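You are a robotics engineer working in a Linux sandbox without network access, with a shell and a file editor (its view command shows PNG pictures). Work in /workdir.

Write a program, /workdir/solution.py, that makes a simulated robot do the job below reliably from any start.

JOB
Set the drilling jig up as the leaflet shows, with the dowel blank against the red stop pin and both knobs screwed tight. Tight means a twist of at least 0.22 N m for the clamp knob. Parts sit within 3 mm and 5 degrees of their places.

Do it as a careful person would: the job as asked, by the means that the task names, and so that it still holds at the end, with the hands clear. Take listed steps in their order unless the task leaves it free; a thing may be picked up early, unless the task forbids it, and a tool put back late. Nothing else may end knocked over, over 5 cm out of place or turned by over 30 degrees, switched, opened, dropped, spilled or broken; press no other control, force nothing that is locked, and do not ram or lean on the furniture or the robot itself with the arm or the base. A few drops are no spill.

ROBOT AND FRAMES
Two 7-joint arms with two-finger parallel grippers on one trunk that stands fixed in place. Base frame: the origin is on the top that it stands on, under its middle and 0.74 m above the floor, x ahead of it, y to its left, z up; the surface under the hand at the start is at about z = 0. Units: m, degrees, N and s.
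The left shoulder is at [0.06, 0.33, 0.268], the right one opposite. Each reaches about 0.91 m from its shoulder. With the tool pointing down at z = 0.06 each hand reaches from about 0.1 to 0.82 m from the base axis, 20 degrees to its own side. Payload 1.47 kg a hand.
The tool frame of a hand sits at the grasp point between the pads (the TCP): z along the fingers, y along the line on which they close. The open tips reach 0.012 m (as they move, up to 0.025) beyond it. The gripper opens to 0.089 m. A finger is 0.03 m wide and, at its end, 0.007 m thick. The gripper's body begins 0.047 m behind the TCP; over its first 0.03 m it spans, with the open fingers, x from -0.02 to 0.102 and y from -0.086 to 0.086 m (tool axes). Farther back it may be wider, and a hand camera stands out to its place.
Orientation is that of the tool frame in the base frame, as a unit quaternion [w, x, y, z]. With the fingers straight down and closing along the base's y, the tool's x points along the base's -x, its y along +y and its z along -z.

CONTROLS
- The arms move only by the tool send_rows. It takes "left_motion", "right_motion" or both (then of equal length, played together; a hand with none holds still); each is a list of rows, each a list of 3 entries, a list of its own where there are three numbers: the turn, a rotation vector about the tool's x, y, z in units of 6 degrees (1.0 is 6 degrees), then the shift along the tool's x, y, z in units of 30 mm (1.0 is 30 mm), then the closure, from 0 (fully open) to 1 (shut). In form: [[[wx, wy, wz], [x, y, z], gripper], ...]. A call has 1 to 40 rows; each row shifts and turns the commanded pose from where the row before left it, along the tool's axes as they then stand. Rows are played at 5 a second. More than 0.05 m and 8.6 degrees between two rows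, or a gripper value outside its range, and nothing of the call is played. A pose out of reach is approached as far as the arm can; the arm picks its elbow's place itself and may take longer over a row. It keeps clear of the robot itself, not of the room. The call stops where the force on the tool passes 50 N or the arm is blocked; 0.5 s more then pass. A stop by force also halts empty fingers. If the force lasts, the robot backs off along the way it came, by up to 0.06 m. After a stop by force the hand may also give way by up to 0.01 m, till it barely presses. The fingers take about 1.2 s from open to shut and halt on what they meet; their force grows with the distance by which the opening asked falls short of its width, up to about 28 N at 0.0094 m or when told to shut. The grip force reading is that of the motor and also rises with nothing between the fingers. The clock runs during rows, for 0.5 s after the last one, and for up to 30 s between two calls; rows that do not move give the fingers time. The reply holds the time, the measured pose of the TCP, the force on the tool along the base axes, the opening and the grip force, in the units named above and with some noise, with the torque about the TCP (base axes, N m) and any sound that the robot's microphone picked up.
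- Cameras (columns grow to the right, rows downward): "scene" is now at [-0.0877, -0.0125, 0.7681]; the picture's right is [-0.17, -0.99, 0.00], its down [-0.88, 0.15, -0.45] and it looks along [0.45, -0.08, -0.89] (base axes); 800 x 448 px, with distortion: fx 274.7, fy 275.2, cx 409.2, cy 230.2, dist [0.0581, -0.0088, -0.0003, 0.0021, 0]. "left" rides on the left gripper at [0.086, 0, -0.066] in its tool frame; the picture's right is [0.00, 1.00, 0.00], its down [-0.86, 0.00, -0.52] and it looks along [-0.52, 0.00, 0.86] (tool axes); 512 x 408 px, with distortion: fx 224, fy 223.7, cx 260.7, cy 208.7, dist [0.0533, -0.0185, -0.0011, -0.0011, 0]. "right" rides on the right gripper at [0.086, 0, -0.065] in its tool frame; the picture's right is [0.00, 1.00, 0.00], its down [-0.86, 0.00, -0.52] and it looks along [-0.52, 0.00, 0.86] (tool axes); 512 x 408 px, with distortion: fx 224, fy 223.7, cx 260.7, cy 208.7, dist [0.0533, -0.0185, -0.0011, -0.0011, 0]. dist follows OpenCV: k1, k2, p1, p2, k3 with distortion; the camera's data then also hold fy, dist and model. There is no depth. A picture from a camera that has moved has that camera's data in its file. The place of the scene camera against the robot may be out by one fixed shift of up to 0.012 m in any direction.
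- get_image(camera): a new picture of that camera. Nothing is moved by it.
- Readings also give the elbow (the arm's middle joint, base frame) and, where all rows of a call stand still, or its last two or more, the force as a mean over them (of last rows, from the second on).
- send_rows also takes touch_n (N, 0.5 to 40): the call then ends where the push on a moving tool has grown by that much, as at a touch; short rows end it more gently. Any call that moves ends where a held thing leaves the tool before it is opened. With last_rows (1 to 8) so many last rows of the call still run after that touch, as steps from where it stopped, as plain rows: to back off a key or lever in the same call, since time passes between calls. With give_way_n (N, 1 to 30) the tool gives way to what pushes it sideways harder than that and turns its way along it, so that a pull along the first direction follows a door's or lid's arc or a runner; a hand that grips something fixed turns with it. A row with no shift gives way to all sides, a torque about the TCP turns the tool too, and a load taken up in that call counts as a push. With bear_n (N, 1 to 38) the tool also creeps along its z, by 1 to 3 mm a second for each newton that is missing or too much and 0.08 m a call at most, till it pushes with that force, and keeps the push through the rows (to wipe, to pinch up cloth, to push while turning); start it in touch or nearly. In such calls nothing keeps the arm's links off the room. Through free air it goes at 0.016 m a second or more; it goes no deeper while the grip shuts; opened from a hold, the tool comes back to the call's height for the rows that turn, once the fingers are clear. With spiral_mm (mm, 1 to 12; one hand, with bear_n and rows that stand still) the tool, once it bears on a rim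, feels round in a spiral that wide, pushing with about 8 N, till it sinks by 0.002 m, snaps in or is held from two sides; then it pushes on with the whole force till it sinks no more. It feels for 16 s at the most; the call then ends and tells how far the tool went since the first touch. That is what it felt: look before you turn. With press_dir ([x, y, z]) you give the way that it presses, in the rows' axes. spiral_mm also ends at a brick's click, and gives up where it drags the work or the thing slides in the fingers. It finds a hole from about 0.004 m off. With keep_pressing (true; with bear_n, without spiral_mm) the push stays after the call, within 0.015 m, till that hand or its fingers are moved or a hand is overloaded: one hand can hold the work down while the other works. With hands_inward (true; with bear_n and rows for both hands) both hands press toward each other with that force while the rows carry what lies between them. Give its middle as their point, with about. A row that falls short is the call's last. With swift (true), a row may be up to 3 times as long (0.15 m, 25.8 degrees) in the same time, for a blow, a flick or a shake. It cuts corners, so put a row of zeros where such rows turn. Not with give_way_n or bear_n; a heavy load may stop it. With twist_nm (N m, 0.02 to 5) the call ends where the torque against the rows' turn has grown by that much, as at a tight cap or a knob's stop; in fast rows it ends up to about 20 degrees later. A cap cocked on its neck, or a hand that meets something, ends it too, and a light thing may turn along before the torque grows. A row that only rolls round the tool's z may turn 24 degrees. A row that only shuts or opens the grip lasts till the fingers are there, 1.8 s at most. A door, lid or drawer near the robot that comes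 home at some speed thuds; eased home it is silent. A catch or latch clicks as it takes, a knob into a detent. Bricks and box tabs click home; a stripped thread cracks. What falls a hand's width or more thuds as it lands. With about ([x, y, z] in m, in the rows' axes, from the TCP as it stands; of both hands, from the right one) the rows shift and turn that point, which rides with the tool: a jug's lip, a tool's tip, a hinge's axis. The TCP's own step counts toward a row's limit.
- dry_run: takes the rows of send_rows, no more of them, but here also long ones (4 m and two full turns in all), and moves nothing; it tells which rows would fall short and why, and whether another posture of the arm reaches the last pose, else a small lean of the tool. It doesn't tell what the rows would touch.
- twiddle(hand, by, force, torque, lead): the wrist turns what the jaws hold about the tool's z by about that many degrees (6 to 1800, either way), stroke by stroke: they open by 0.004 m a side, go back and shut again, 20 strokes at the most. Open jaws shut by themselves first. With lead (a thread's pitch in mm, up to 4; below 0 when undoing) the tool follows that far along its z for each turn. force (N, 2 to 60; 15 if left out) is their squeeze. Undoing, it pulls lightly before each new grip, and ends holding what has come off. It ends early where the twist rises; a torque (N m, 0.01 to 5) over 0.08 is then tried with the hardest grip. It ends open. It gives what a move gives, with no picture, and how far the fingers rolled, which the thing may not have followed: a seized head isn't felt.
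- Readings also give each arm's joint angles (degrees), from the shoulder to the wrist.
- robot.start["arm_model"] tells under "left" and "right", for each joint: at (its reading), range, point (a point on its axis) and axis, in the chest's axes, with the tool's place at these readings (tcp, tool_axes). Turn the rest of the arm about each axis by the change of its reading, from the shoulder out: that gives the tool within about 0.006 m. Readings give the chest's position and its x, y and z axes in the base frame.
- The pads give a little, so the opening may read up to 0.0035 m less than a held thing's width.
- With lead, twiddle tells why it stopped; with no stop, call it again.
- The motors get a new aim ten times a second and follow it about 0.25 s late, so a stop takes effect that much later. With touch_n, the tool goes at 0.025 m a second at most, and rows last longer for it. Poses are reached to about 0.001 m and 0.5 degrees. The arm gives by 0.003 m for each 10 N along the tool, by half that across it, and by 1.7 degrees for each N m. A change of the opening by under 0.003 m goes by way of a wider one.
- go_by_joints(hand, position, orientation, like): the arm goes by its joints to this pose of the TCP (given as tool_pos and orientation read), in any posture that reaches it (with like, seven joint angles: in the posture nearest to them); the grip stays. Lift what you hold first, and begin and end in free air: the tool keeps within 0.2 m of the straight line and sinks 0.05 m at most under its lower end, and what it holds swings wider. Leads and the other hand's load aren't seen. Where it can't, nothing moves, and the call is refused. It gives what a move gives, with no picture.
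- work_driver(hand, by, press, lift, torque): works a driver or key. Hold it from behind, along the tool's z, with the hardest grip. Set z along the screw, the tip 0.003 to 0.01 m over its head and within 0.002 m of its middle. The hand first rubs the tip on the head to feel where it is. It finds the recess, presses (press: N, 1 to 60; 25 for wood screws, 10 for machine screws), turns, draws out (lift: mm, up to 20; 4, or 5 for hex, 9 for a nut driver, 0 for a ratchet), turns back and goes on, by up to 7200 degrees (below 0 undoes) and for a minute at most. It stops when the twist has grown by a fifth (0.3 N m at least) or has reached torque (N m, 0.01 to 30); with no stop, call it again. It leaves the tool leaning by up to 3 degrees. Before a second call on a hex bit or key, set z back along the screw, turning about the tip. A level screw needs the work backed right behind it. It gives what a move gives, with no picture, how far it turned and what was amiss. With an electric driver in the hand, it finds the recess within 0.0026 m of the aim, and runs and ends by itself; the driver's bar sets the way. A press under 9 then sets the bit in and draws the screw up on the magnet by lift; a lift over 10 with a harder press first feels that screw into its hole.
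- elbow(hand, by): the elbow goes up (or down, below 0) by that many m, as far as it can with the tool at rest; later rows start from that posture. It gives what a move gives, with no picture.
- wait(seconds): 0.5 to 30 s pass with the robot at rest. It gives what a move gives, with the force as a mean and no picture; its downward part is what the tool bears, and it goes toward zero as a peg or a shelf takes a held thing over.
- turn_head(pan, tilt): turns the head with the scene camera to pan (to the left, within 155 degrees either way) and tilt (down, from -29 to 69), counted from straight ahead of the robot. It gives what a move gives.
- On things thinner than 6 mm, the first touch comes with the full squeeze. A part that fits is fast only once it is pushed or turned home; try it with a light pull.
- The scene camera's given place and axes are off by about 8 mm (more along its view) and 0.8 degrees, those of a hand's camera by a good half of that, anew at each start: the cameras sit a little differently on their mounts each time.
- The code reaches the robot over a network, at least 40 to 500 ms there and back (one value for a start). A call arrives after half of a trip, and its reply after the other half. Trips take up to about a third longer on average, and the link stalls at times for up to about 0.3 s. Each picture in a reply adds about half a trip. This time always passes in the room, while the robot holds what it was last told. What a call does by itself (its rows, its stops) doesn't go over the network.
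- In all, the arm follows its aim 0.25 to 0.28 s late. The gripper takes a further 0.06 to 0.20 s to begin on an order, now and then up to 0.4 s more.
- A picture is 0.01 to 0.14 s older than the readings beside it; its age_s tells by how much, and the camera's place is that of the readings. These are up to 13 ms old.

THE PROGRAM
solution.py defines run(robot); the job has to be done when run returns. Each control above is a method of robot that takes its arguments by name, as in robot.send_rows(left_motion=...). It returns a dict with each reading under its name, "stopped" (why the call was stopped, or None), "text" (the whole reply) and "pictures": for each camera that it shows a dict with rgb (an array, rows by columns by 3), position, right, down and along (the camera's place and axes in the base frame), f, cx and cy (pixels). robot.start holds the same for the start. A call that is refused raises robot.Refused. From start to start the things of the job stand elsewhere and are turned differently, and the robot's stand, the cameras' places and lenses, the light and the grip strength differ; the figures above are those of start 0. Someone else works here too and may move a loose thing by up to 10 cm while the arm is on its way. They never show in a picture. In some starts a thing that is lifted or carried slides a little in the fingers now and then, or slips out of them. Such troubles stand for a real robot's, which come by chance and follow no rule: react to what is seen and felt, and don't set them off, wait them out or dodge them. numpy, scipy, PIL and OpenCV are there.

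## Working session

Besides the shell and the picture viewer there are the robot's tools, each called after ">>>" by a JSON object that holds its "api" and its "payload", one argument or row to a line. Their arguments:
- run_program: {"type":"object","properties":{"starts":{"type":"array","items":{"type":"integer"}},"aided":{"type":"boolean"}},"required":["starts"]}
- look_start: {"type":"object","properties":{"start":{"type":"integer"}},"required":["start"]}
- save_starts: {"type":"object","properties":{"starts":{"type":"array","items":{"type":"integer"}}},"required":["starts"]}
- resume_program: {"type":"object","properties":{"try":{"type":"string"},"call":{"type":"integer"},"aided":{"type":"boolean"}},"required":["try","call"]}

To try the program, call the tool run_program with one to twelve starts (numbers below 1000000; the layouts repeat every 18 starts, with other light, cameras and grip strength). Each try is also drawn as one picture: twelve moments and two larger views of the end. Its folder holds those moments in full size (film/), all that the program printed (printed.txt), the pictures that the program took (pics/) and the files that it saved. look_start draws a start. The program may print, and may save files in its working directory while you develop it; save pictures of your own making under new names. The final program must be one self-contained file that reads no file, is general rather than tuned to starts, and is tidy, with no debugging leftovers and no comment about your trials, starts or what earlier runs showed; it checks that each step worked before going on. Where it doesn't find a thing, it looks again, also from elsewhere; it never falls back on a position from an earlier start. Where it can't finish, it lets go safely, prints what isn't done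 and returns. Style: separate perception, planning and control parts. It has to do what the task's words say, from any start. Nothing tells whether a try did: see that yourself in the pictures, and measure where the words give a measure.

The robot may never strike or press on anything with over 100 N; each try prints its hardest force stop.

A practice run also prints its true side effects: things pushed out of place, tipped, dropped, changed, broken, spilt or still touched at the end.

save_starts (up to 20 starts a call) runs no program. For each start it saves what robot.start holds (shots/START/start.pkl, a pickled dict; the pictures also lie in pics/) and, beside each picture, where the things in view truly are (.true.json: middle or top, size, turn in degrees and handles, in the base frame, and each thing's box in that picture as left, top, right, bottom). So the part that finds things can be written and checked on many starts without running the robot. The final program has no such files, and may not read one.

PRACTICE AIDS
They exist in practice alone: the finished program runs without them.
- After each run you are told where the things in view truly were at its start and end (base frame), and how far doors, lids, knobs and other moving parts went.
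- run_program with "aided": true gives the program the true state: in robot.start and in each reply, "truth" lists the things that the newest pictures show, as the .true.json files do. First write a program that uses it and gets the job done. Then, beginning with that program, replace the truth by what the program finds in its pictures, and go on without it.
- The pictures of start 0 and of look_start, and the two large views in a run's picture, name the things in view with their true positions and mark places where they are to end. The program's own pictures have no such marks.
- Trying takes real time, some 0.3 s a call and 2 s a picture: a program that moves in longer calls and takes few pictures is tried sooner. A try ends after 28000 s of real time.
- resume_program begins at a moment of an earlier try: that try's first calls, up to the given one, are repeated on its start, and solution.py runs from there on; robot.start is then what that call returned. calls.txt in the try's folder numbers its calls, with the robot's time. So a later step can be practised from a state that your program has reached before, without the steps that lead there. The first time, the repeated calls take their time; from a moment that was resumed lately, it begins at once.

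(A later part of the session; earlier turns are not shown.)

```bash
cd /workdir && wc -l src/*.py && cat src/a_head.py src/b_shape.py src/c_parts.py
```

```text
  111 src/a_head.py
   92 src/b_shape.py
  229 src/c_parts.py
  120 src/d_view.py
   79 src/e_fit.py
  217 src/f_find.py
  115 src/g_kin.py
  337 src/h_plan.py
  147 src/i_hand.py
   66 src/j_crew.py
  217 src/k_job.py
 1730 total
"""Sets the drilling jig up as its leaflet shows and screws both clamp knobs tight.

Geometry:    frames, and the shapes of the kit's parts.
Perception:  finds the jig, the loose parts and the room in the hands' pictures, by fitting the shapes' edges.
Planning:    arm postures, grasps and paths that keep clear of the room.
Control:     guarded moves of one hand.
The job:     the leaflet's steps, each one checked before the next begins.

Units are metres, radians and newtons. A pose is a 4 x 4 matrix in the robot's base frame unless stated.
"""
import itertools
from dataclasses import dataclass, field
from functools import cached_property

import cv2
import numpy as np
from scipy import ndimage
from scipy.optimize import least_squares
from scipy.spatial.transform import Rotation

MM = 0.001
DEG = np.pi / 180
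UP = np.array([0.0, 0.0, 1.0])


# ======================================================================================================================
# Geometry
# ======================================================================================================================

def wrap(angle, period=2 * np.pi):
    return (angle + period / 2) % period - period / 2


def rot_y(angle):
    c, s = np.cos(angle), np.sin(angle)
    o = np.zeros_like(c)
    return np.stack([c, o, s, o, o + 1, o, -s, o, c], -1).reshape(np.shape(angle) + (3, 3))


def rot_z(angle):
    c, s = np.cos(angle), np.sin(angle)
    o = np.zeros_like(c)
    return np.stack([c, -s, o, s, c, o, o, o, o + 1], -1).reshape(np.shape(angle) + (3, 3))


def pose(position=(0, 0, 0), rotation=None):
    result = np.eye(4)
    result[:3, 3] = position
    if rotation is not None:
        result[:3, :3] = rotation
    return result


def upright(x=0.0, y=0.0, z=0.0, yaw=0.0):
    return pose((x, y, z), rot_z(yaw))


def hanging(position, yaw):
    """The tool with its fingers straight down and its x axis (the camera's side) heading along yaw."""
    return pose(position, rot_z(yaw) @ np.diag([1.0, -1.0, -1.0]))


def nudge(values):
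    """The pose for a shift and a rotation vector."""
    return pose(values[:3], Rotation.from_rotvec(values[3:]).as_matrix())


def inverse(frame):
    return pose(-frame[:3, :3].T @ frame[:3, 3], frame[:3, :3].T)


def shifted(frame, shift):
    return pose(frame[:3, 3] + shift, frame[:3, :3])


def carry(frame, points):
    return np.asarray(points) @ frame[:3, :3].T + frame[:3, 3]


def yaw_of(frame):
    return np.arctan2(frame[1, 0], frame[0, 0])


def tilt_of(frame):
    return np.arccos(np.clip(frame[2, 2], -1, 1))


def separation(first, second):
    """The distance and the angle between two poses."""
    return (np.linalg.norm(first[:3, 3] - second[:3, 3]),
            Rotation.from_matrix(first[:3, :3].T @ second[:3, :3]).magnitude())


def circle(radius, count):
    angles = np.arange(count) * 2 * np.pi / count
    return np.reshape(radius, (-1, 1)) * np.c_[np.cos(angles), np.sin(angles)]


def rectangle(x0, x1, y0, y1):
    return np.array([[x0, y0], [x1, y0], [x1, y1], [x0, y1]], float)


def at_height(outline, z):
    return np.c_[outline, np.full(len(outline), z)]



def table_grid(x_range, y_range, step, z=0.0):
    """Points on a level, with rows along x and columns along y."""
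    x, y = np.meshgrid(np.arange(*x_range, step), np.arange(*y_range, step), indexing="ij")
    return np.dstack([x, y, np.full(x.shape, z)])

class Shape:
    """A rigid thing as the edges that show in a picture and the convex solids that hide them. Built in millimetres."""

    def __init__(self, spacing=3.0):
        self.spacing = spacing
        self.points = np.zeros((0, 3))
        self.tangents = np.zeros((0, 3))
        self.rods = []
        self.solids = []
        self.hulls = []

    @property
    def corners(self):
        return np.vstack(self.hulls)

    def _add(self, points, tangents):
        self.points = np.vstack([self.points, points * MM])
        self.tangents = np.vstack([self.tangents, tangents / np.linalg.norm(tangents, axis=1, keepdims=True)])

    def _along(self, start, end):
        length = np.linalg.norm(np.subtract(end, start))
        margin = min(1.5 / length, 0.4)
        share = np.linspace(margin, 1 - margin, max(2, round(length / self.spacing)))
        return start + share[:, None] * np.subtract(end, start)

    def line(self, start, end):
        points = self._along(start, end)
        self._add(points, np.tile(np.subtract(end, start), (len(points), 1)))

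    def loop(self, corners):
        for start, end in zip(corners, np.roll(corners, -1, 0)):
            self.line(start, end)

    def curve(self, points):
        self._add(points, np.roll(points, -1, 0) - np.roll(points, 1, 0))

    def ring(self, x, y, z, radius, count=28):
        self.curve(at_height(circle(radius, count) + (x, y), z))

    def solid(self, near, far):
        """The convex prism between two like polygons."""
        corners = np.vstack([near, far]) * MM
        axis = far[0] - near[0]
        normals = np.vstack([np.cross(np.roll(near, -1, 0) - near, axis), axis, -axis])
        normals /= np.linalg.norm(normals, axis=1, keepdims=True)
        anchors = np.vstack([near, far[:1], near[:1]]) * MM
        normals *= np.sign(np.sum(normals * (anchors - corners.mean(0)), 1))[:, None]
        self.solids.append((normals, np.sum(normals * anchors, 1)))
        self.hulls.append(corners)

    def block(self, outline, z0, z1):
        self.solid(at_height(outline, z0), at_height(outline, z1))

    def prism(self, near, far):
        """The edges of the prism between two like polygons, but for those of the near one."""
        self.loop(far)
        for start, end in zip(near, far):
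            self.line(start, end)

    def rod(self, start, end, radius):
        """A round bar, whose outline depends on where it is seen from."""
        axis = np.subtract(end, start) / np.linalg.norm(np.subtract(end, start))
        across = np.cross(axis, (0, 1, 0))
        section = circle(radius, 16) @ np.array([across, np.cross(axis, across)])
        self.solid(start + section, end + section)
        self.rods.append((self._along(start, end) * MM, axis, radius * MM))

    def edges(self, eye):
        """Points on the edges and outlines that face the eye, and their directions."""
        points, tangents = [self.points], [self.tangents]
        for centres, axis, radius in self.rods:
            toward = eye - centres[0] - axis * ((eye - centres[0]) @ axis)
            reach = max(np.linalg.norm(toward), 1.01 * radius)
            for side in (1, -1):
                sideways = side * np.sqrt(reach ** 2 - radius ** 2) * np.cross(axis, toward)
                points.append(centres + radius * (radius * toward + sideways) / reach ** 2)
                tangents.append(np.tile(axis, (len(centres), 1)))
        points, tangents = np.vstack(points), np.vstack(tangents)
        seen = ~self.hides(points, eye, -0.2 * MM)
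        return points[seen], tangents[seen]

    def hides(self, points, eye, growth):
        """Which points lie in or behind the solids, grown by a margin."""
        hidden = np.zeros(len(points), bool)
        for normals, offsets in self.solids:
            closing = (eye - points) @ normals.T
            closing[np.abs(closing) < 1e-12] = 1e-12
            share = (offsets + growth - points @ normals.T) / closing
            hidden |= np.where(closing < 0, share, 0).max(1) < np.where(closing > 0, share, 1).min(1)
        return hidden



# The jig's frame has its origin on the table under the base's middle, and x toward the cradle's end.
PLATE_TOP, POCKET_FLOOR, POST_TOP, STUD_TOP, SOCKET_TOP = 17.75, 10.0, 60.65, 100.2, 26.4
CLAMP_X, STUD_Y, BUSHING_X, CRADLE_X, SOCKET_X = -46.3, 52.9, 19.0, 107.2, -122.3


def base_shape():
    shape, plate = Shape(5), rectangle(-147, 147, -71.5, 71.5)
    shape.prism(at_height(plate, 0), at_height(plate, PLATE_TOP))
    shape.block(plate, 0, PLATE_TOP)
    for x, half in ((CLAMP_X, 42.7), (CRADLE_X, 15.6)):
        shape.loop(at_height(rectangle(x - half, x + half, -25.6, 25.6), PLATE_TOP))
    for side in (1, -1):
        post = rectangle(-17.6, 17.6, -15.7, 15.7) + (CLAMP_X, side * STUD_Y)
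        shape.prism(at_height(post, PLATE_TOP), at_height(post, POST_TOP))
        shape.block(post, PLATE_TOP, POST_TOP)
        shape.rod((CLAMP_X, side * STUD_Y, POST_TOP), (CLAMP_X, side * STUD_Y, STUD_TOP - 0.5), 3.9)
        shape.ring(CLAMP_X, side * STUD_Y, STUD_TOP, 3.0, 12)
        for end in (1, -1):
            shape.ring(end * 132.2, side * 56.9, 18.1, 4.1, 12)
    shape.ring(SOCKET_X, 0, SOCKET_TOP, 10.7)
    shape.ring(SOCKET_X, 0, SOCKET_TOP, 6.45, 20)
    shape.block(circle(10.7, 12) + (SOCKET_X, 0), PLATE_TOP, SOCKET_TOP)
    return shape


def vee_shape(half_length):
    shape = Shape()
    profile = np.array([(-24.9, 0), (24.9, 0), (24.9, 28.8), (17.2, 28.8), (0, 11.7), (-17.2, 28.8), (-24.9, 28.8)])
    flank = np.array([(-2, 0), (24.9, 0), (24.9, 28.8), (17.2, 28.8), (-2, 9.7)])

    def ends(outline):
        return [np.c_[np.full(len(outline), x), outline] for x in (-half_length, half_length)]

    shape.prism(*ends(profile))
    shape.loop(ends(profile)[0])
    for side in (1, -1):
        shape.solid(*ends(flank * (side, 1)))
    return shape


def bridge_shape():
    shape = Shape()
    half = np.array([(39.8, -20), (39.8, 20), (18, 20), (18, 68.8), (-18, 68.8), (-18, 20)])
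    outline = np.vstack([half, -half])
    shape.prism(at_height(outline, 0), at_height(outline, 22))
    shape.block(rectangle(-39.8, 39.8, -20, 20), 0, 22)
    shape.block(rectangle(-18, 18, -68.8, 68.8), 0, 22)
    for side in (1, -1):
        shape.ring(side * BUSHING_X, 0, 22, 11.1)
        shape.ring(0, side * STUD_Y, 22, 4.4, 16)
    return shape


def knob_shape():
    shape = Shape()
    lobes = circle(15.33 + 1.36 * np.cos(6 * np.arange(48) * 2 * np.pi / 48), 48)
    shape.curve(at_height(lobes, 17.6))
    shape.curve(at_height(lobes, 3))
    shape.ring(0, 0, 17.6, 6.1, 20)
    shape.ring(0, 0, 17.6, 4.0, 16)
    shape.block(lobes[::8], 3, 17.6)
    shape.block(circle(6.1, 8), 0, 3)
    return shape


def bushing_shape():
    shape = Shape()
    shape.rod((0, 0, 20.5), (0, 0, 30), 13.7)
    shape.rod((0, 0, 0), (0, 0, 20.5), 10.95)
    shape.ring(0, 0, 30, 13.7, 36)
    shape.ring(0, 0, 30.5, 8.15)
    shape.ring(0, 0, 20.5, 13.7)
    shape.ring(0, 0, 0.5, 10.95)
    return shape


def washer_shape():
    shape = Shape()
    shape.ring(0, 0, 7.8, 13, 36)
    shape.ring(0, 0, 0, 13, 36)
    shape.ring(0, 0, 7.8, 4.3, 20)
    shape.block(circle(13, 24), 0, 7.8)
    return shape


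def pin_shape():
    shape = Shape(2)
    shape.rod((0, 0, 36.5), (0, 0, 57), 5.9)
    shape.rod((0, 0, 0), (0, 0, 36.5), 5.9)
    shape.ring(0, 0, 57, 5.9, 20)
    shape.ring(0, 0, 36.5, 5.9, 20)
    return shape


def dowel_shape():
    shape = Shape(6)
    shape.rod((-127, 0, 16), (127, 0, 16), 16)
    for x in (-127, 127):
        shape.curve(np.c_[np.full(32, x), circle(16, 32) + (0, 16)])
    return shape


def box_shape(x, y, z):
    shape = Shape()
    shape.prism(*(at_height(rectangle(-x / 2, x / 2, -y / 2, y / 2), level) for level in (0, z)))
    shape.block(rectangle(-x / 2, x / 2, -y / 2, y / 2), 0, z)
    return shape


def leaflet_shape():
    """A standing leaflet, from the middle of its foot, with x into its face."""
    shape = Shape(12)
    left, right = (np.array([(0, y, 0), (195, y, 0), (150, y, 265), (140, y, 265)], float) for y in (210, -210))
    shape.loop(np.array([left[0], left[3], right[3], right[0]]))
    shape.solid(left, right)
    return shape


def stand_shape():
    """The robot's own stand: its turntable, the plate on it, the pole that bears the head, and the arms' flanges."""
    shape = Shape()
    for y in (330, -330):
        shape.block(circle(65, 16) + (60, y), 0, 10)
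    shape.block(circle(64, 12) + (-5, 0), 0, 90)
    shape.block(rectangle(-60, 87, -32, 32), 0, 117)
    shape.rod((-10, 0, 110), (-160, 0, 740), 24)
    return shape


FULL_GAP = 0.0887


def finger_shape(gap):
    """The fingers and their links at this opening, in the tool's frame."""
    shape, half, tip = Shape(), gap / 2 / MM, tip_reach(gap) / MM
    for side in (1, -1):
        shape.block(rectangle(-15, 15, side * half, side * (half + 13)), tip - 50, tip)
        shape.block(rectangle(-16, 16, side * (half - 10), side * (half + 45)), -90, tip - 48)
    return shape


def tip_reach(gap):
    """How far the fingertips lie beyond the grasp point at this opening."""
    return np.interp(gap, [0.0, 0.012, 0.03, 0.053, 0.07, 0.089], [0.025, 0.025, 0.0243, 0.0215, 0.018, 0.012])


BASE, LEAFLET, STAND = base_shape(), leaflet_shape(), stand_shape()


@dataclass(frozen=True)
class Pinch:
    """A way to hold a part, in its own frame (mm and degrees)."""
    contact: tuple  # the point midway between the pads
    floor: float    # how low the fingertips may reach when the part is in the jig
    heading: float  # of the tool's x axis
    width: float
    cost: float = 0.0


@dataclass(frozen=True, eq=False)
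class Kind:
    """A sort of part. Its frame has the origin under its middle, as it stands in the jig."""
    name: str
    shape: Shape
    colour: str
    marks: list          # points (mm) that show in its colour from any side
    period: float        # the turn about z (degrees) that leaves it looking the same; 0 if any does
    pinches: tuple = ()
    tumbles: tuple = ()  # the turns about x and y (degrees) in which it may come to rest after a fall
    perch: float = 0.0   # how high (mm) its holder keeps it above the table
    sure: float = 0.42   # the likeness from which a fit is believed

    def lying(self, tumble=(0, 0), level=0.0):
        """The part's pose when it rests on a level in this tumble, with its middle over the origin."""
        frame = nudge(np.r_[0, 0, 0, np.array(tumble) * DEG, 0])
        corners = carry(frame, self.shape.corners)
        return shifted(frame, np.r_[-(corners.min(0) + corners.max(0))[:2] / 2, level - corners[:, 2].min()])


def mirrored(x, y, z):
    return [(x, y, z), (-x, y, z), (x, -y, z), (-x, -y, z)]


BLOCK_TUMBLES = ((90, 0), (0, 90), (180, 0))
JIG = Kind("base", BASE, "brown", mirrored(60, 40, 17), 360)
PIN_STAND = Kind("pin stand", box_shape(40, 40, 16), "pale wood", mirrored(13, 13, 12), 90)
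BACKER = Kind("backer", vee_shape(41.8), "pale wood", mirrored(25, 15, 18), 180,
              (Pinch((0, 0, 14), 9.5, 90, 83.6), Pinch((0, 0, 18), 10, 0, 49.8, 1)), BLOCK_TUMBLES)
CRADLE = Kind("tail cradle", vee_shape(14.9), "teal", mirrored(6, 16, 18), 180,
              (Pinch((0, 0, 18), 11, 0, 49.8), Pinch((0, 0, 14), 9.5, 90, 29.8, 0.5)), BLOCK_TUMBLES)
PIN = Kind("stop pin", pin_shape(), "red", [(0, 0, z) for z in (44, 48, 52)], 0,
           (Pinch((0, 0, 48), 36, 0, 11.8),), ((0, 90),), perch=4)
DOWEL = Kind("dowel blank", dowel_shape(), "pale wood", [(x, 0, 16) for x in (-110, -30, 30, 110)], 180,
             (Pinch((7, 0, 16), 8, 0, 32), Pinch((7, 0, 16), 8, 180, 32)), perch=12, sure=0.5)
BRIDGE = Kind("guide bridge", bridge_shape(), "pale wood", mirrored(10, 35, 11) + mirrored(34, 14, 11), 180,
              (Pinch((0, 0, 13), 4, 90, 79.6), Pinch((0, 38, 13), 4, 90, 36, 3), Pinch((0, 38, 13), 4, -90, 36, 3)))
BUSHING = Kind("drill bushing", bushing_shape(), "grey", mirrored(6, 6, 18), 0,
               (Pinch((0, 0, 27), 22, 0, 27.4),), ((0, 83), (0, 180)))
WASHER = Kind("washer", washer_shape(), "grey", mirrored(6, 6, 6), 0, (Pinch((0, 0, 6), 1.3, 0, 26),), sure=0.55)
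KNOB = Kind("clamp knob", knob_shape(), "grey", mirrored(8, 8, 11), 60,
            (Pinch((0, 0, 12), 4, 0, 34), Pinch((0, 0, 12), 4, 30, 34)), ((0, 90), (0, 180)), sure=0.48)
DOWEL_REST = box_shape(174, 46, 12)


@dataclass(eq=False)
class Part:
    """One part of the kit, with its seat in the jig's frame (mm) and the height at which it meets what guides it."""
    kind: Kind
    seat: tuple
    entry: float
    frame: np.ndarray = None  # where it was last seen
    seated: bool = False


def kit():
    """The parts in the order of the leaflet's steps."""
    dowel_foot = POCKET_FLOOR + 11.7 + 16 * (np.sqrt(2) - 1)
    bridge_foot = max(dowel_foot + 32, POST_TOP)
    bridge_top = bridge_foot + 22
    return [Part(BACKER, (CLAMP_X, 0, POCKET_FLOOR), PLATE_TOP),
            Part(CRADLE, (CRADLE_X, 0, POCKET_FLOOR), PLATE_TOP),
            Part(PIN, (SOCKET_X, 0, 10), SOCKET_TOP),
            Part(DOWEL, (SOCKET_X + 5.9 + 127, 0, dowel_foot), dowel_foot + 6),
            Part(BRIDGE, (CLAMP_X, 0, bridge_foot), STUD_TOP),
            *(Part(BUSHING, (CLAMP_X + x, 0, bridge_top - 19.7), bridge_top) for x in (-BUSHING_X, BUSHING_X)),
            *(Part(WASHER, (CLAMP_X, y, bridge_top), STUD_TOP) for y in (-STUD_Y, STUD_Y)),
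            *(Part(KNOB, (CLAMP_X, y, bridge_top + 7.8), STUD_TOP) for y in (-STUD_Y, STUD_Y))]
```

```bash
cd /workdir && cat src/i_hand.py src/j_crew.py
```

```text
# ======================================================================================================================
# Control
# ======================================================================================================================

class Trouble(Exception):
    """A move or a look didn't come off as planned."""


class Refusal(Trouble):
    """The robot wouldn't make a move."""


class Hand:
    """One arm with its gripper and camera. Both hands share one dictionary with the latest readings."""

    def __init__(self, robot, readings, side):
        self.robot, self.readings, self.side = robot, readings, side
        self.arm = ArmModel(readings["arm_model"][side], np.array(readings["chest position"]))
        self.camera = Camera(readings["pictures"][side], self.tool)
        self.aim, self.closure = self.tool, 0.0
        self.load, self.grip, self.width = None, None, None  # the part held, its pose in the tool's frame, its width

    def reading(self, name):
        return np.array(self.readings[f"{self.side}_{name}"], float)

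    @property
    def tool(self):
        return pose(self.reading("tool_pos"), Rotation.from_quat(np.roll(self.reading("orientation"), -1)).as_matrix())

    @property
    def joints(self):
        return self.reading("joint angles") * DEG

    @property
    def gap(self):
        return float(self.reading("finger_gap"))

    def call(self, control, **arguments):
        """Runs one of the robot's controls, and tells why it stopped early, if it did."""
        try:
            reply = getattr(self.robot, control)(**arguments)
        except self.robot.Refused as refusal:
            raise Refusal(f"the {self.side} arm refused a move: {refusal}") from None
        self.readings.update(reply)
        if self.load is not None and self.gap < self.width - 7 * MM:
            part, self.load, self.aim = self.load, None, self.tool
            raise Trouble(f"the {part.kind.name} slipped out of the {self.side} hand")
        return reply["stopped"]

    def send(self, rows, **options):
        """Plays rows of shift (m) and turn (rad) in the tool's axes, and keeps track of the pose they aim at."""
        motion = [[list(row[3:] / (6 * DEG)), list(row[:3] / 0.03), self.closure] for row in np.array(rows, float)]
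        stopped = self.call("send_rows", **{f"{self.side}_motion": motion}, **options)
        for row in rows:
            self.aim = self.aim @ nudge(row)
        if stopped or "bear_n" in options or separation(self.aim, self.tool)[0] > 6 * MM:
            self.aim = self.tool
        return stopped

    def rest(self, rows=2):
        self.send(np.zeros((rows, 6)))

    def rows_to(self, target, shares):
        """Rows that take the tool along the straight way to the target, through these shares of it."""
        way = inverse(self.aim) @ target
        turn = Rotation.from_matrix(way[:3, :3]).as_rotvec()
        return [(share - before) * np.r_[Rotation.from_rotvec(-before * turn).apply(way[:3, 3]), turn]
                for before, share in zip(np.r_[0, shares], shares)]

    def glide(self, target, step=0.02):
        """Moves the tool straight to the target through free air, easing in and out."""
        distance, angle = separation(self.aim, target)
        count = int(np.ceil(1.6 * max(distance / step, angle / (7 * DEG)))) + 1
        shares = (1 - np.cos(np.linspace(0, np.pi, min(count, 38) + 1)[1:])) / 2
        if stopped := self.send(self.rows_to(target, shares) + [np.zeros(6)] * 2):
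            raise Trouble(f"the {self.side} hand was {stopped}")
        self.check_arrival(target)

    def check_arrival(self, target):
        distance, angle = separation(self.tool, target)
        if distance > 4 * MM or angle > 3 * DEG:
            raise Trouble(f"the {self.side} hand fell short of its place")

    def feel(self, target, step, force):
        """Moves the tool straight toward the target by so much a row, and tells whether it touched something."""
        while True:
            count = max(int(np.ceil(separation(self.aim, target)[0] / step)), 1)
            rows = self.rows_to(target, np.arange(1, count + 1) / count) + [np.zeros(6)]
            if self.send(rows[:40], touch_n=force):
                return True
            if count < 40:
                self.check_arrival(target)
                return False

    def swing(self, route):
        """Goes by the joints through the postures, in legs so short that the arm can only take the planned way."""
        for start, goal in zip([self.joints] + route, route):
            leg, done = 1 / np.ceil(np.max(np.abs(goal - start) / LONGEST_LEG) + 1e-9), 0.0
            while done < 0.999:
                shares = dict.fromkeys(min(done + length * leg, 1.0) for length in (1, 0.5, 1.4, 0.75, 0.25))
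                done = next((share for share in shares if self.reach(start + share * (goal - start))), None)
                if done is None:
                    raise Refusal(f"the {self.side} arm won't take the planned way")
        self.rest()

    def reach(self, joints):
        """Goes to a nearby posture, and tells whether the robot would."""
        tool = self.arm.tool(joints)
        try:
            stopped = self.call("go_by_joints", hand=self.side, position=list(tool[:3, 3]), like=list(joints / DEG),
                                orientation=list(np.roll(Rotation.from_matrix(tool[:3, :3]).as_quat(), 1)))
        except Refusal:
            return False
        self.aim = self.tool if stopped else tool
        if stopped:
            raise Trouble(f"the {self.side} arm was {stopped}")
        return True

    def open_to(self, gap):
        closure = float(np.clip(1 - gap / FULL_GAP, 0, 1))
        if closure != self.closure:
            self.closure = closure
            self.rest(3)

    def shut(self):
        self.closure = 1.0
        self.rest(4)

    def balls(self):
        """The balls that fill the hand and what it holds, in the tool's frame."""
        held = [] if self.load is None else [load_balls(self.load.kind.shape, self.grip)]
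        return np.vstack([hand_balls(self.gap), *held])

    def bulk(self, joints=None):
        """The balls that fill the whole arm, in this posture or the present one."""
        return np.vstack([self.arm.column, self.arm.balls(self.joints if joints is None else joints, self.balls())])

    def view(self, picture, other):
        """A picture of this hand's camera, with both arms where they are now."""
        links = self.bulk()[:len(COLUMN_BALLS) + FIRST_WRIST_BALL]
        return View(picture["rgb"], self.camera, self.tool, [(finger_shape(self.gap), self.tool)],
                    np.vstack([links, other.bulk()]))


LONGEST_LEG = DEG * np.array([45, 35, 45, 35, 60, 50, 200])


class Crew:
    """Both hands at work in the room: one moves while the other waits out of its way."""

    def __init__(self, robot, room):
        self.robot, self.room, self.readings = robot, room, dict(robot.start)
        self.hands = {side: Hand(robot, self.readings, side) for side in ("right", "left")}
        self.right, self.left = self.hands.values()

    def other(self, hand):
        return self.left if hand is self.right else self.right

    def look(self, hand):
        return hand.view(self.robot.get_image(camera=hand.side)["pictures"][hand.side], self.other(hand))

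    def planner(self, hand):
        """Plans for the hand as if the other arm were out of the way."""
        return Planner(hand.arm, self.room.solids(hand.load), self.other(hand).arm.fixed_balls)

    def go(self, hand, joints):
        """Takes the arm to a posture by a free way."""
        planner = Planner(hand.arm, self.room.solids(hand.load, passing=True), self.other(hand).bulk())
        route = planner.route(hand.joints, joints, hand.balls())
        dbg(' go', hand.side, fmt(hand.arm.tool(joints)), np.round(joints / DEG), 'route', route and len(route))  #dbg
        if route is None:
            raise Trouble(f"there is no free way for the {hand.side} arm")
        hand.swing(route)

    def make_way(self, hand, postures):
        """Has the other arm wait high on its own side, clear of the hand's way through the postures and of the jig."""
        other = self.other(hand)
        way = np.vstack([np.linspace(*leg, 4) for leg in zip([hand.joints, *postures], postures)])
        passing, working = (np.vstack([hand.arm.balls(joints, hand.balls()) for joints in some]) for some in (way, postures))
        passing = np.vstack([passing[passing[:, 3] > 0.012],
                             [(*carry(self.room.base, (x, 0, z)), 0.04) for x in (-0.1, 0.1) for z in (0.2, 0.35)]])
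        joints, costs = waiting_postures(Planner(other.arm, self.room.solids(other.load), hand.bulk()))
        waiting = len(joints) and effort(joints, other.joints).min() < 0.15
        if waiting:
            joints, costs = np.vstack([joints, other.joints]), np.r_[costs, costs.min() - 1]
        best, least = None, np.inf
        for posture, cost in sorted(zip(joints, costs + effort(joints, other.joints)), key=lambda option: option[1]):
            if cost < least:
                balls = other.arm.balls(posture, hand_balls(FULL_GAP))[1:]
                cost += 20 * max(0.12 - ball_gaps(balls[2:], passing).min(), 0)
                cost += 400 * max(0.028 - ball_gaps(balls, working).min(), 0)
                best, least = (posture, cost) if cost < least else (best, least)
        if best is None:
            raise Trouble(f"there is no room for the {other.side} arm")
        if effort(best, other.joints) > 0.01:
            self.go(other, best)

    def look_at(self, hand, point, height, heading, most=6.0):
        """A picture of the point from about this height and heading, or None if the arm can't easily take one."""
        planner, options = self.planner(hand), []
        for tool, cost in viewpoints(point, height, heading):
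            if stance := planner.stance([tool], hand_balls(FULL_GAP), hand.joints):
                options.append((stance[0] + cost, stance[1][0]))
        cost, joints = min(options, key=lambda option: option[0], default=(np.inf, None))
        if cost > most:
            dbg(' no view', hand.side, point, height, heading, cost)  #dbg
            return None
        self.make_way(hand, [joints])
        hand.open_to(FULL_GAP)
        self.go(hand, joints)
        return self.look(hand)
```

```bash
cd /workdir && cat src/k_job.py dev/tail.py dev/build.py
```

```text
# ======================================================================================================================
# The job
# ======================================================================================================================

# Where each hand looks first: the point from the jig's middle, and the tool's height and heading.
SURVEY = {"right": [(0.1, 0, 0.3, 0), (0, 0, 0.17, -90), (0, 0, 0.17, -20), (0, 0, 0.17, 50), (0, -0.05, 0.3, 90),
                    (0.08, -0.27, 0.3, 90), (-0.1, -0.27, 0.3, 0), (-0.1, 0, 0.3, 0)],
          "left": [(-0.05, 0.25, 0.3, 0), (0.12, 0.25, 0.3, 0), (0, 0.05, 0.3, 90), (0, 0, 0.17, 70), (0, 0, 0.17, -20),
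                   (0, 0, 0.17, -110)]}


class Job:
    def __init__(self, robot):
        self.room = Room()
        self.crew = Crew(robot, self.room)
        self.hands = [self.crew.right, self.crew.left]
        self.balked = []  # the hands and tool poses that came to nothing
        self.trail = {}   # for each lost part, where it was last known to be

    def tour(self, hand):
        found = [self.crew.look_at(hand, self.room.base[:2, 3] + (x, y), *way) for x, y, *way in SURVEY[hand.side]]
        return [view for view in found if view]

    def survey(self):
        crew, room, pictures = self.crew, self.room, self.crew.readings["pictures"]
        first = {hand: hand.view(pictures[hand.side], crew.other(hand)) for hand in self.hands}
        scene = View(pictures["scene"]["rgb"], Camera(pictures["scene"], np.eye(4)), np.eye(4),
                     balls=np.vstack([hand.bulk() for hand in self.hands]))
        room.base, room.leaflets = find_base([*first.values(), scene]), find_leaflets([*first.values(), scene])
        room.wall = find_wall([first[crew.right]], room.base, room.fixtures())
        views = {}
        for hand in self.hands:
            views[hand] = self.tour(hand)
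            room.base = calibrate(views[hand], room.base, hand is not self.hands[0])
            if hand is crew.right:
                room.wall, room.doubt = find_wall(views[hand], room.base, room.fixtures()), 0.0
        views = sum(views.values(), [])
        room.leaflets = find_leaflets(views)
        for kind in dict.fromkeys(part.kind for part in room.parts):
            found = find_parts(views, kind, kind.lying(level=kind.perch * MM), room.area, room.things())
            dbg(' found', kind.name, *[fmt(f) + ' %.2f' % s for f, s in found[:3]])  #dbg
            for part, (frame, score) in zip([part for part in room.parts if part.kind is kind], found):
                part.frame = frame if score > kind.sure else None
                if kind is DOWEL:
                    room.holders[kind] = (DOWEL_REST, upright(*frame[:2, 3], 0, yaw_of(frame)))
                if kind is PIN:
                    stand = pinpoint(views, PIN_STAND, upright(*frame[:2, 3]), 0.003, np.pi, room.things())[0]
                    room.holders[kind] = (PIN_STAND.shape, stand)

    def lose(self, part, *points):
        part.frame, part.seated, self.trail[part] = None, False, points

    def spot(self, part, views, area):
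        """Looks for the part in the pictures, in any way it may lie."""
        kind, room, found = part.kind, self.room, []
        rests = [kind.lying(level=level * MM) for level in {kind.perch, 0}] + [kind.lying(tumble) for tumble in kind.tumbles]
        for rest in rests:
            found += find_parts(views, kind, rest, area, room.things(part))[:1]
        dbg(' spot', kind.name, *[fmt(f) + ' %.2f' % s for f, s in found])  #dbg
        frame, score = max(found, key=lambda fit: fit[1], default=(None, 0))
        part.frame = frame if score > kind.sure else None
        return part.frame is not None

    def seek(self, part):
        crew, room = self.crew, self.room
        for point in self.trail.pop(part, ()):
            hand = crew.left if point[1] > room.base[1, 3] + 0.05 else crew.right
            bearing = np.arctan2(*(point - hand.arm.shoulder)[1::-1]) / DEG
            views = [crew.look_at(hand, point, 0.2, bearing + turn, 9) for turn in (-50, 50)]
            area = tuple((max(middle - 0.17, low), min(middle + 0.17, high)) for middle, (low, high) in zip(point, room.area))
            if any(views) and self.spot(part, [view for view in views if view], area):
                return
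        if not self.spot(part, self.tour(crew.right) + self.tour(crew.left), room.area):
            raise Trouble(f"the {part.kind.name} is nowhere to be seen")

    def mover(self, part):
        hands = self.crew.hands
        return Mover(self.room, part, {side: hands[side].arm for side in hands},
                     {side: hands[side].joints for side in hands}, self.balked)

    def pick(self, hand, part, transfer):
        crew, room, kind, start = self.crew, self.room, part.kind, transfer.start
        crew.make_way(hand, [*start.postures, *transfer.goal.postures])
        hand.open_to(start.opening)
        crew.go(hand, start.postures[0])
        above, view = hand.aim, crew.look(hand)
        frame, score = pinpoint([view], kind, start.frame, 0.006, turn_step(kind.shape), room.things(part))
        dbg(' seen', fmt(frame), fmt(inverse(start.frame) @ frame), round(score, 2))  #dbg
        if score < kind.sure:
            self.lose(part, start.frame[:3, 3])
            raise Trouble(f"the {kind.name} isn't where it was")
        part.frame, tool = frame, frame @ inverse(transfer.grip)
        self.balked.append((hand.side, tool))
        hand.glide(shifted(tool, (above[2, 3] - tool[2, 3]) * UP))
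        if hand.feel(tool, 4 * MM, 5):
            raise Trouble(f"the {hand.side} hand met something on its way to the {kind.name}")
        hand.shut()
        if abs(hand.gap - transfer.width + 1 * MM) > 3 * MM:
            raise Trouble(f"the {hand.side} hand missed the {kind.name}")
        self.balked.pop()
        hand.load, hand.grip, hand.width = part, inverse(hand.tool) @ frame, hand.gap
        hand.grip[1, 3] = transfer.grip[1, 3]
        self.lose(part, frame[:3, 3], transfer.goal.frame[:3, 3])
        hand.glide(shifted(hand.aim, (above[2, 3] - tool[2, 3]) * UP), 0.012)

    def check_grip(self, hand):
        view = self.crew.look(hand)
        frame, score = find_in_hand(view, hand.load.kind, view.tool @ hand.grip, ())
        hand.grip = inverse(view.tool) @ frame

    def release(self, hand):
        part, frame = hand.load, hand.tool @ hand.grip
        hand.load, part.frame = None, frame
        hand.open_to(hand.width + 0.008)
        self.withdraw(hand)

    def withdraw(self, hand):
        tips = carry(hand.tool, hand_balls(hand.gap)[:, :3])[:, 2].min()
        if (rise := self.room.hover(hand.tool) + 0.01 - tips) > 2 * MM:
            hand.glide(shifted(hand.aim, rise * UP), 0.012)

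    def set_down(self, hand, goal):
        hand.glide(shifted(goal, 0.01 * UP) @ inverse(hand.grip))
        hand.feel(shifted(goal, -0.004 * UP) @ inverse(hand.grip), 1.5 * MM, 3)
        self.release(hand)

    def insert(self, hand, part, seat):
        crew, room = self.crew, self.room
        if part.kind is DOWEL:
            seat = shifted(seat, 3 * MM * room.base[:3, 0])

        def at(height):
            return shifted(seat, (height * MM - seat[2, 3]) * UP) @ inverse(hand.grip)

        def height():
            where = inverse(room.base) @ hand.tool @ hand.grip
            dbg('   at', np.round(where[:3, 3] / MM - (*part.seat[:2], 0), 1), 'entry', round(part.entry, 1), 'seat', round(part.seat[2], 1))  #dbg
            return where[2, 3] / MM

        hand.glide(at(part.entry + 8))
        touched = hand.feel(at(part.entry - 4), 1 * MM, 3)
        if height() > part.entry - 2.5 and touched:
            hand.send(np.zeros((5, 6)), bear_n=6, spiral_mm=3, press_dir=list(-hand.aim[2, :3]))
            height()
        if part.kind is KNOB:
            return self.screw(hand, part, height)
        hand.feel(at(part.seat[2] - 4), 1.5 * MM, 4)
        height()
        if part.kind is DOWEL:
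            hand.glide(shifted(hand.aim, 0.7 * MM * UP))
            hand.feel(shifted(hand.aim, -8 * MM * room.base[:3, 0]), 0.6 * MM, 3)
            height()
        self.release(hand)
        view = crew.look(hand)
        seen, score = refine([view], part.kind.shape, part.frame, [2 * MM] * 3 + [0.03] * 3, room.things(part))
        dbg(' placed', fmt(inverse(room.base) @ seen), part.seat, round(score, 2))  #dbg
        part.frame, part.seated = seat, True

    def screw(self, hand, part, height):
        for _ in range(4):
            hand.send([np.r_[0, 0, 0, 0, 0, 10 * DEG]] * 3 + [np.zeros(6)], bear_n=4, twist_nm=0.2)
            height()
        hand.load = None
        hand.open_to(0.044)
        hand.send([np.r_[0, 0, 0, 0, 0, -20 * DEG]] * 6 + [np.zeros(6)])
        self.crew.look(hand)
        for _ in range(3):
            hand.call("twiddle", hand=hand.side, by=360, lead=1.25, torque=0.35)
            height()
            self.crew.look(hand)
        raise SystemExit("end of experiment")

    def advance(self, part):
        """Brings the part one transfer nearer to its seat."""
        if part.frame is None:
            self.seek(part)
        transfer = self.mover(part).best()
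        if transfer is None:
            raise Trouble(f"no hand can take the {part.kind.name} to its place")
        hand = self.crew.hands[transfer.side]
        self.pick(hand, part, transfer)
        self.crew.go(hand, transfer.goal.postures[0])
        self.check_grip(hand)
        if transfer.to_seat:
            self.insert(hand, part, transfer.goal.frame)
        else:
            self.set_down(hand, transfer.goal.frame)

    def recover(self):
        for hand in self.hands:
            if hand.load is not None:
                raise SystemExit("still holding")
            hand.open_to(min(hand.gap + 0.008, FULL_GAP))
            self.withdraw(hand)

    def run(self):
        if not restore(self):  #dbg
         self.survey()
        for part in self.room.parts:
            for _ in range(4 * (not part.seated)):
                dbg('==', part.kind.name, checkpoint(self))  #dbg
                try:
                    self.advance(part)
                except Trouble as trouble:
                    print(trouble)
                    dbg('!!', trouble)  #dbg
                    self.recover()
                if part.seated:
                    break
            if not part.seated:
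                return


def run(robot):
    Job(robot).run()


# ---- development only: recording of calls and log ----
import pickle as _pickle, time as _time, traceback as _tb
np.set_printoptions(precision=2, suppress=True, linewidth=200)
_FILES = {}
def dbg(*a):
    if 'log' in _FILES: _FILES['log'].write(' '.join(map(str, a)) + '\n'); _FILES['log'].flush()
    elif _FILES.get('echo'): print(*a)
def fmt(f):
    r = Rotation.from_matrix(f[:3, :3]).as_euler('ZYX', degrees=True)
    return '[%.1f %.1f %.1f | %.1f %.1f %.1f]' % (*(f[:3, 3] * 1000), *r)
def _pack(reply):
    out = dict(reply)
    out['pictures'] = {c: dict(p, rgb=cv2.imencode('.png', np.asarray(p['rgb']))[1].tobytes()) for c, p in reply.get('pictures', {}).items()}
    return out
class _Recorder:
    def __init__(self, robot):
        self.robot, self.start, self.Refused, self.n = robot, robot.start, robot.Refused, 0
        if _STATE is not None: self.start, self.n = _STATE['start'], _STATE['n']
        self.first = dict(self.start, pictures={c: dict(p, rgb=np.zeros((2, 2, 3), np.uint8)) for c, p in self.start['pictures'].items()})
        self.file = open('calls.pkl', 'wb'); _pickle.dump(('start', {}, _pack(self.start)), self.file)
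        self.cpu = _time.process_time()
    def __getattr__(self, name):
        def control(**k):
            self.n += 1
            cpu = _time.process_time() - self.cpu
            try: r = getattr(self.robot, name)(**k)
            except self.Refused as e:
                _pickle.dump((name, k, str(e)), self.file); self.file.flush(); dbg('  #%d' % self.n, name, 'REFUSED', e, np.round(k.get('like', []))); raise
            _pickle.dump((name, k, _pack(r)), self.file); self.file.flush()
            side = k.get('hand') or k.get('camera') or ('left' if 'left_motion' in k else 'right')
            o = {a: b for a, b in k.items() if a not in ('press_dir', 'hand', 'camera', 'left_motion', 'right_motion', 'position', 'orientation', 'like')}
            line = '  #%d %s %s' % (self.n, name[:5], side[0].upper())
            if cpu > 1: line += ' cpu%.0f' % cpu
            if side + '_tool_pos' in r:
                q = r[side + '_orientation']
                J = np.array(r[side + '_joint angles'])
                line += ' t%.0f %s gap%.1f F%s M%s J%s' % (r['time_s'], fmt(pose(r[side + '_tool_pos'], Rotation.from_quat(q[1:] + q[:1]).as_matrix())), r[side + '_finger_gap'] * 1000, r[side + '_wrist_force'], r[side + '_ft_torque'], np.round(J).astype(int).tolist())
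                if 'like' in k and np.abs(J - k['like']).max() > 6: line += ' OFF%s' % np.round(J - k['like'])
                if side + '_motion' in k: line += ' n%d' % len(k[side + '_motion'])
            line = line.replace(', ', ' ')
            notes = [l.split('; the commanded')[0] for l in r['text'].split('\n') if 'joints allow' not in l and not l.startswith(('left_', 'right_', 'time_s', 'chest', 'head pan'))] if name != 'get_image' else []
            notes = [l.replace('the force on the tool changed by as much as was asked', 'TOUCH').replace('stopped in ', '').replace(' (left hand)', '').replace(' (right hand)', '') for l in notes]
            dbg(line, str(o).replace("'", '')[:70] if o else '', *notes)
            self.cpu = _time.process_time()
            return r
        return control
def checkpoint(job):
    r, n = job.room, job.crew.robot.n
    _pickle.dump(dict(n=n, start=job.crew.robot.first, base=r.base, wall=r.wall, leaflets=r.leaflets, holders={k.name: f for k, (s, f) in r.holders.items()},
        parts=[(p.frame, p.seated, job.trail.get(p)) for p in r.parts], hands={s: (h.camera.mount, h.closure) for s, h in job.crew.hands.items()}), open('state_%d.pkl' % n, 'wb'))
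    return n
def restore(job):
    if _STATE is None: return False
    r, S = job.room, _STATE
    r.base, r.wall, r.leaflets, r.doubt = S['base'], S['wall'], S['leaflets'], 0.0
    r.holders = {k: (s, S['holders'][k.name]) for k, s in ((PIN, PIN_STAND.shape), (DOWEL, DOWEL_REST)) if k.name in S['holders']}
    for p, (f, seated, trail) in zip(r.parts, S['parts']):
        p.frame, p.seated = f, seated
        if trail: job.trail[p] = trail
    job.crew.readings.update({k: v for k, v in job.crew.robot.robot.start.items() if k != 'pictures'})
    for s, h in job.crew.hands.items():
        h.camera.mount, h.closure = S['hands'][s]; h.aim = h.tool
    job.crew.right.rest(1)
    for h in job.crew.hands.values(): h.aim = h.tool
    return True
_run = run
def run(robot):
    _FILES['log'] = open('log.txt', 'w')
    t = _time.time()
    try: _run(_Recorder(robot))
    except SystemExit as e: dbg('EXIT', e); print(e)
    except Exception: dbg(_tb.format_exc()); print(_tb.format_exc()[-300:])
    dbg('real s', round(_time.time() - t), 'cpu', round(_time.process_time()))
import glob,sys,re,base64
final='final' in sys.argv
extra=[a for a in sys.argv[1:] if a.endswith('.py')]
state=[a for a in sys.argv[1:] if a.endswith('.pkl')]
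s=''.join(open(f).read() for f in sorted(glob.glob('src/*.py')))
if final:
    s=''.join(l for l in s.splitlines(True) if not l.rstrip().endswith('#dbg')).replace('\n         self.survey()','\n        self.survey()')
else:
    s+=''.join(open(f).read() for f in extra)+open('dev/tail.py').read()
    s+='import base64 as _b\n_STATE = '+('_pickle.loads(_b.b64decode(%r))\n'%base64.b64encode(open(state[0],'rb').read()) if state else 'None\n')
open('solution.py','w').write(s)
compile(s,'solution.py','exec')
print(len(s.splitlines()),'lines; longest',max(map(len,s.splitlines())))
```

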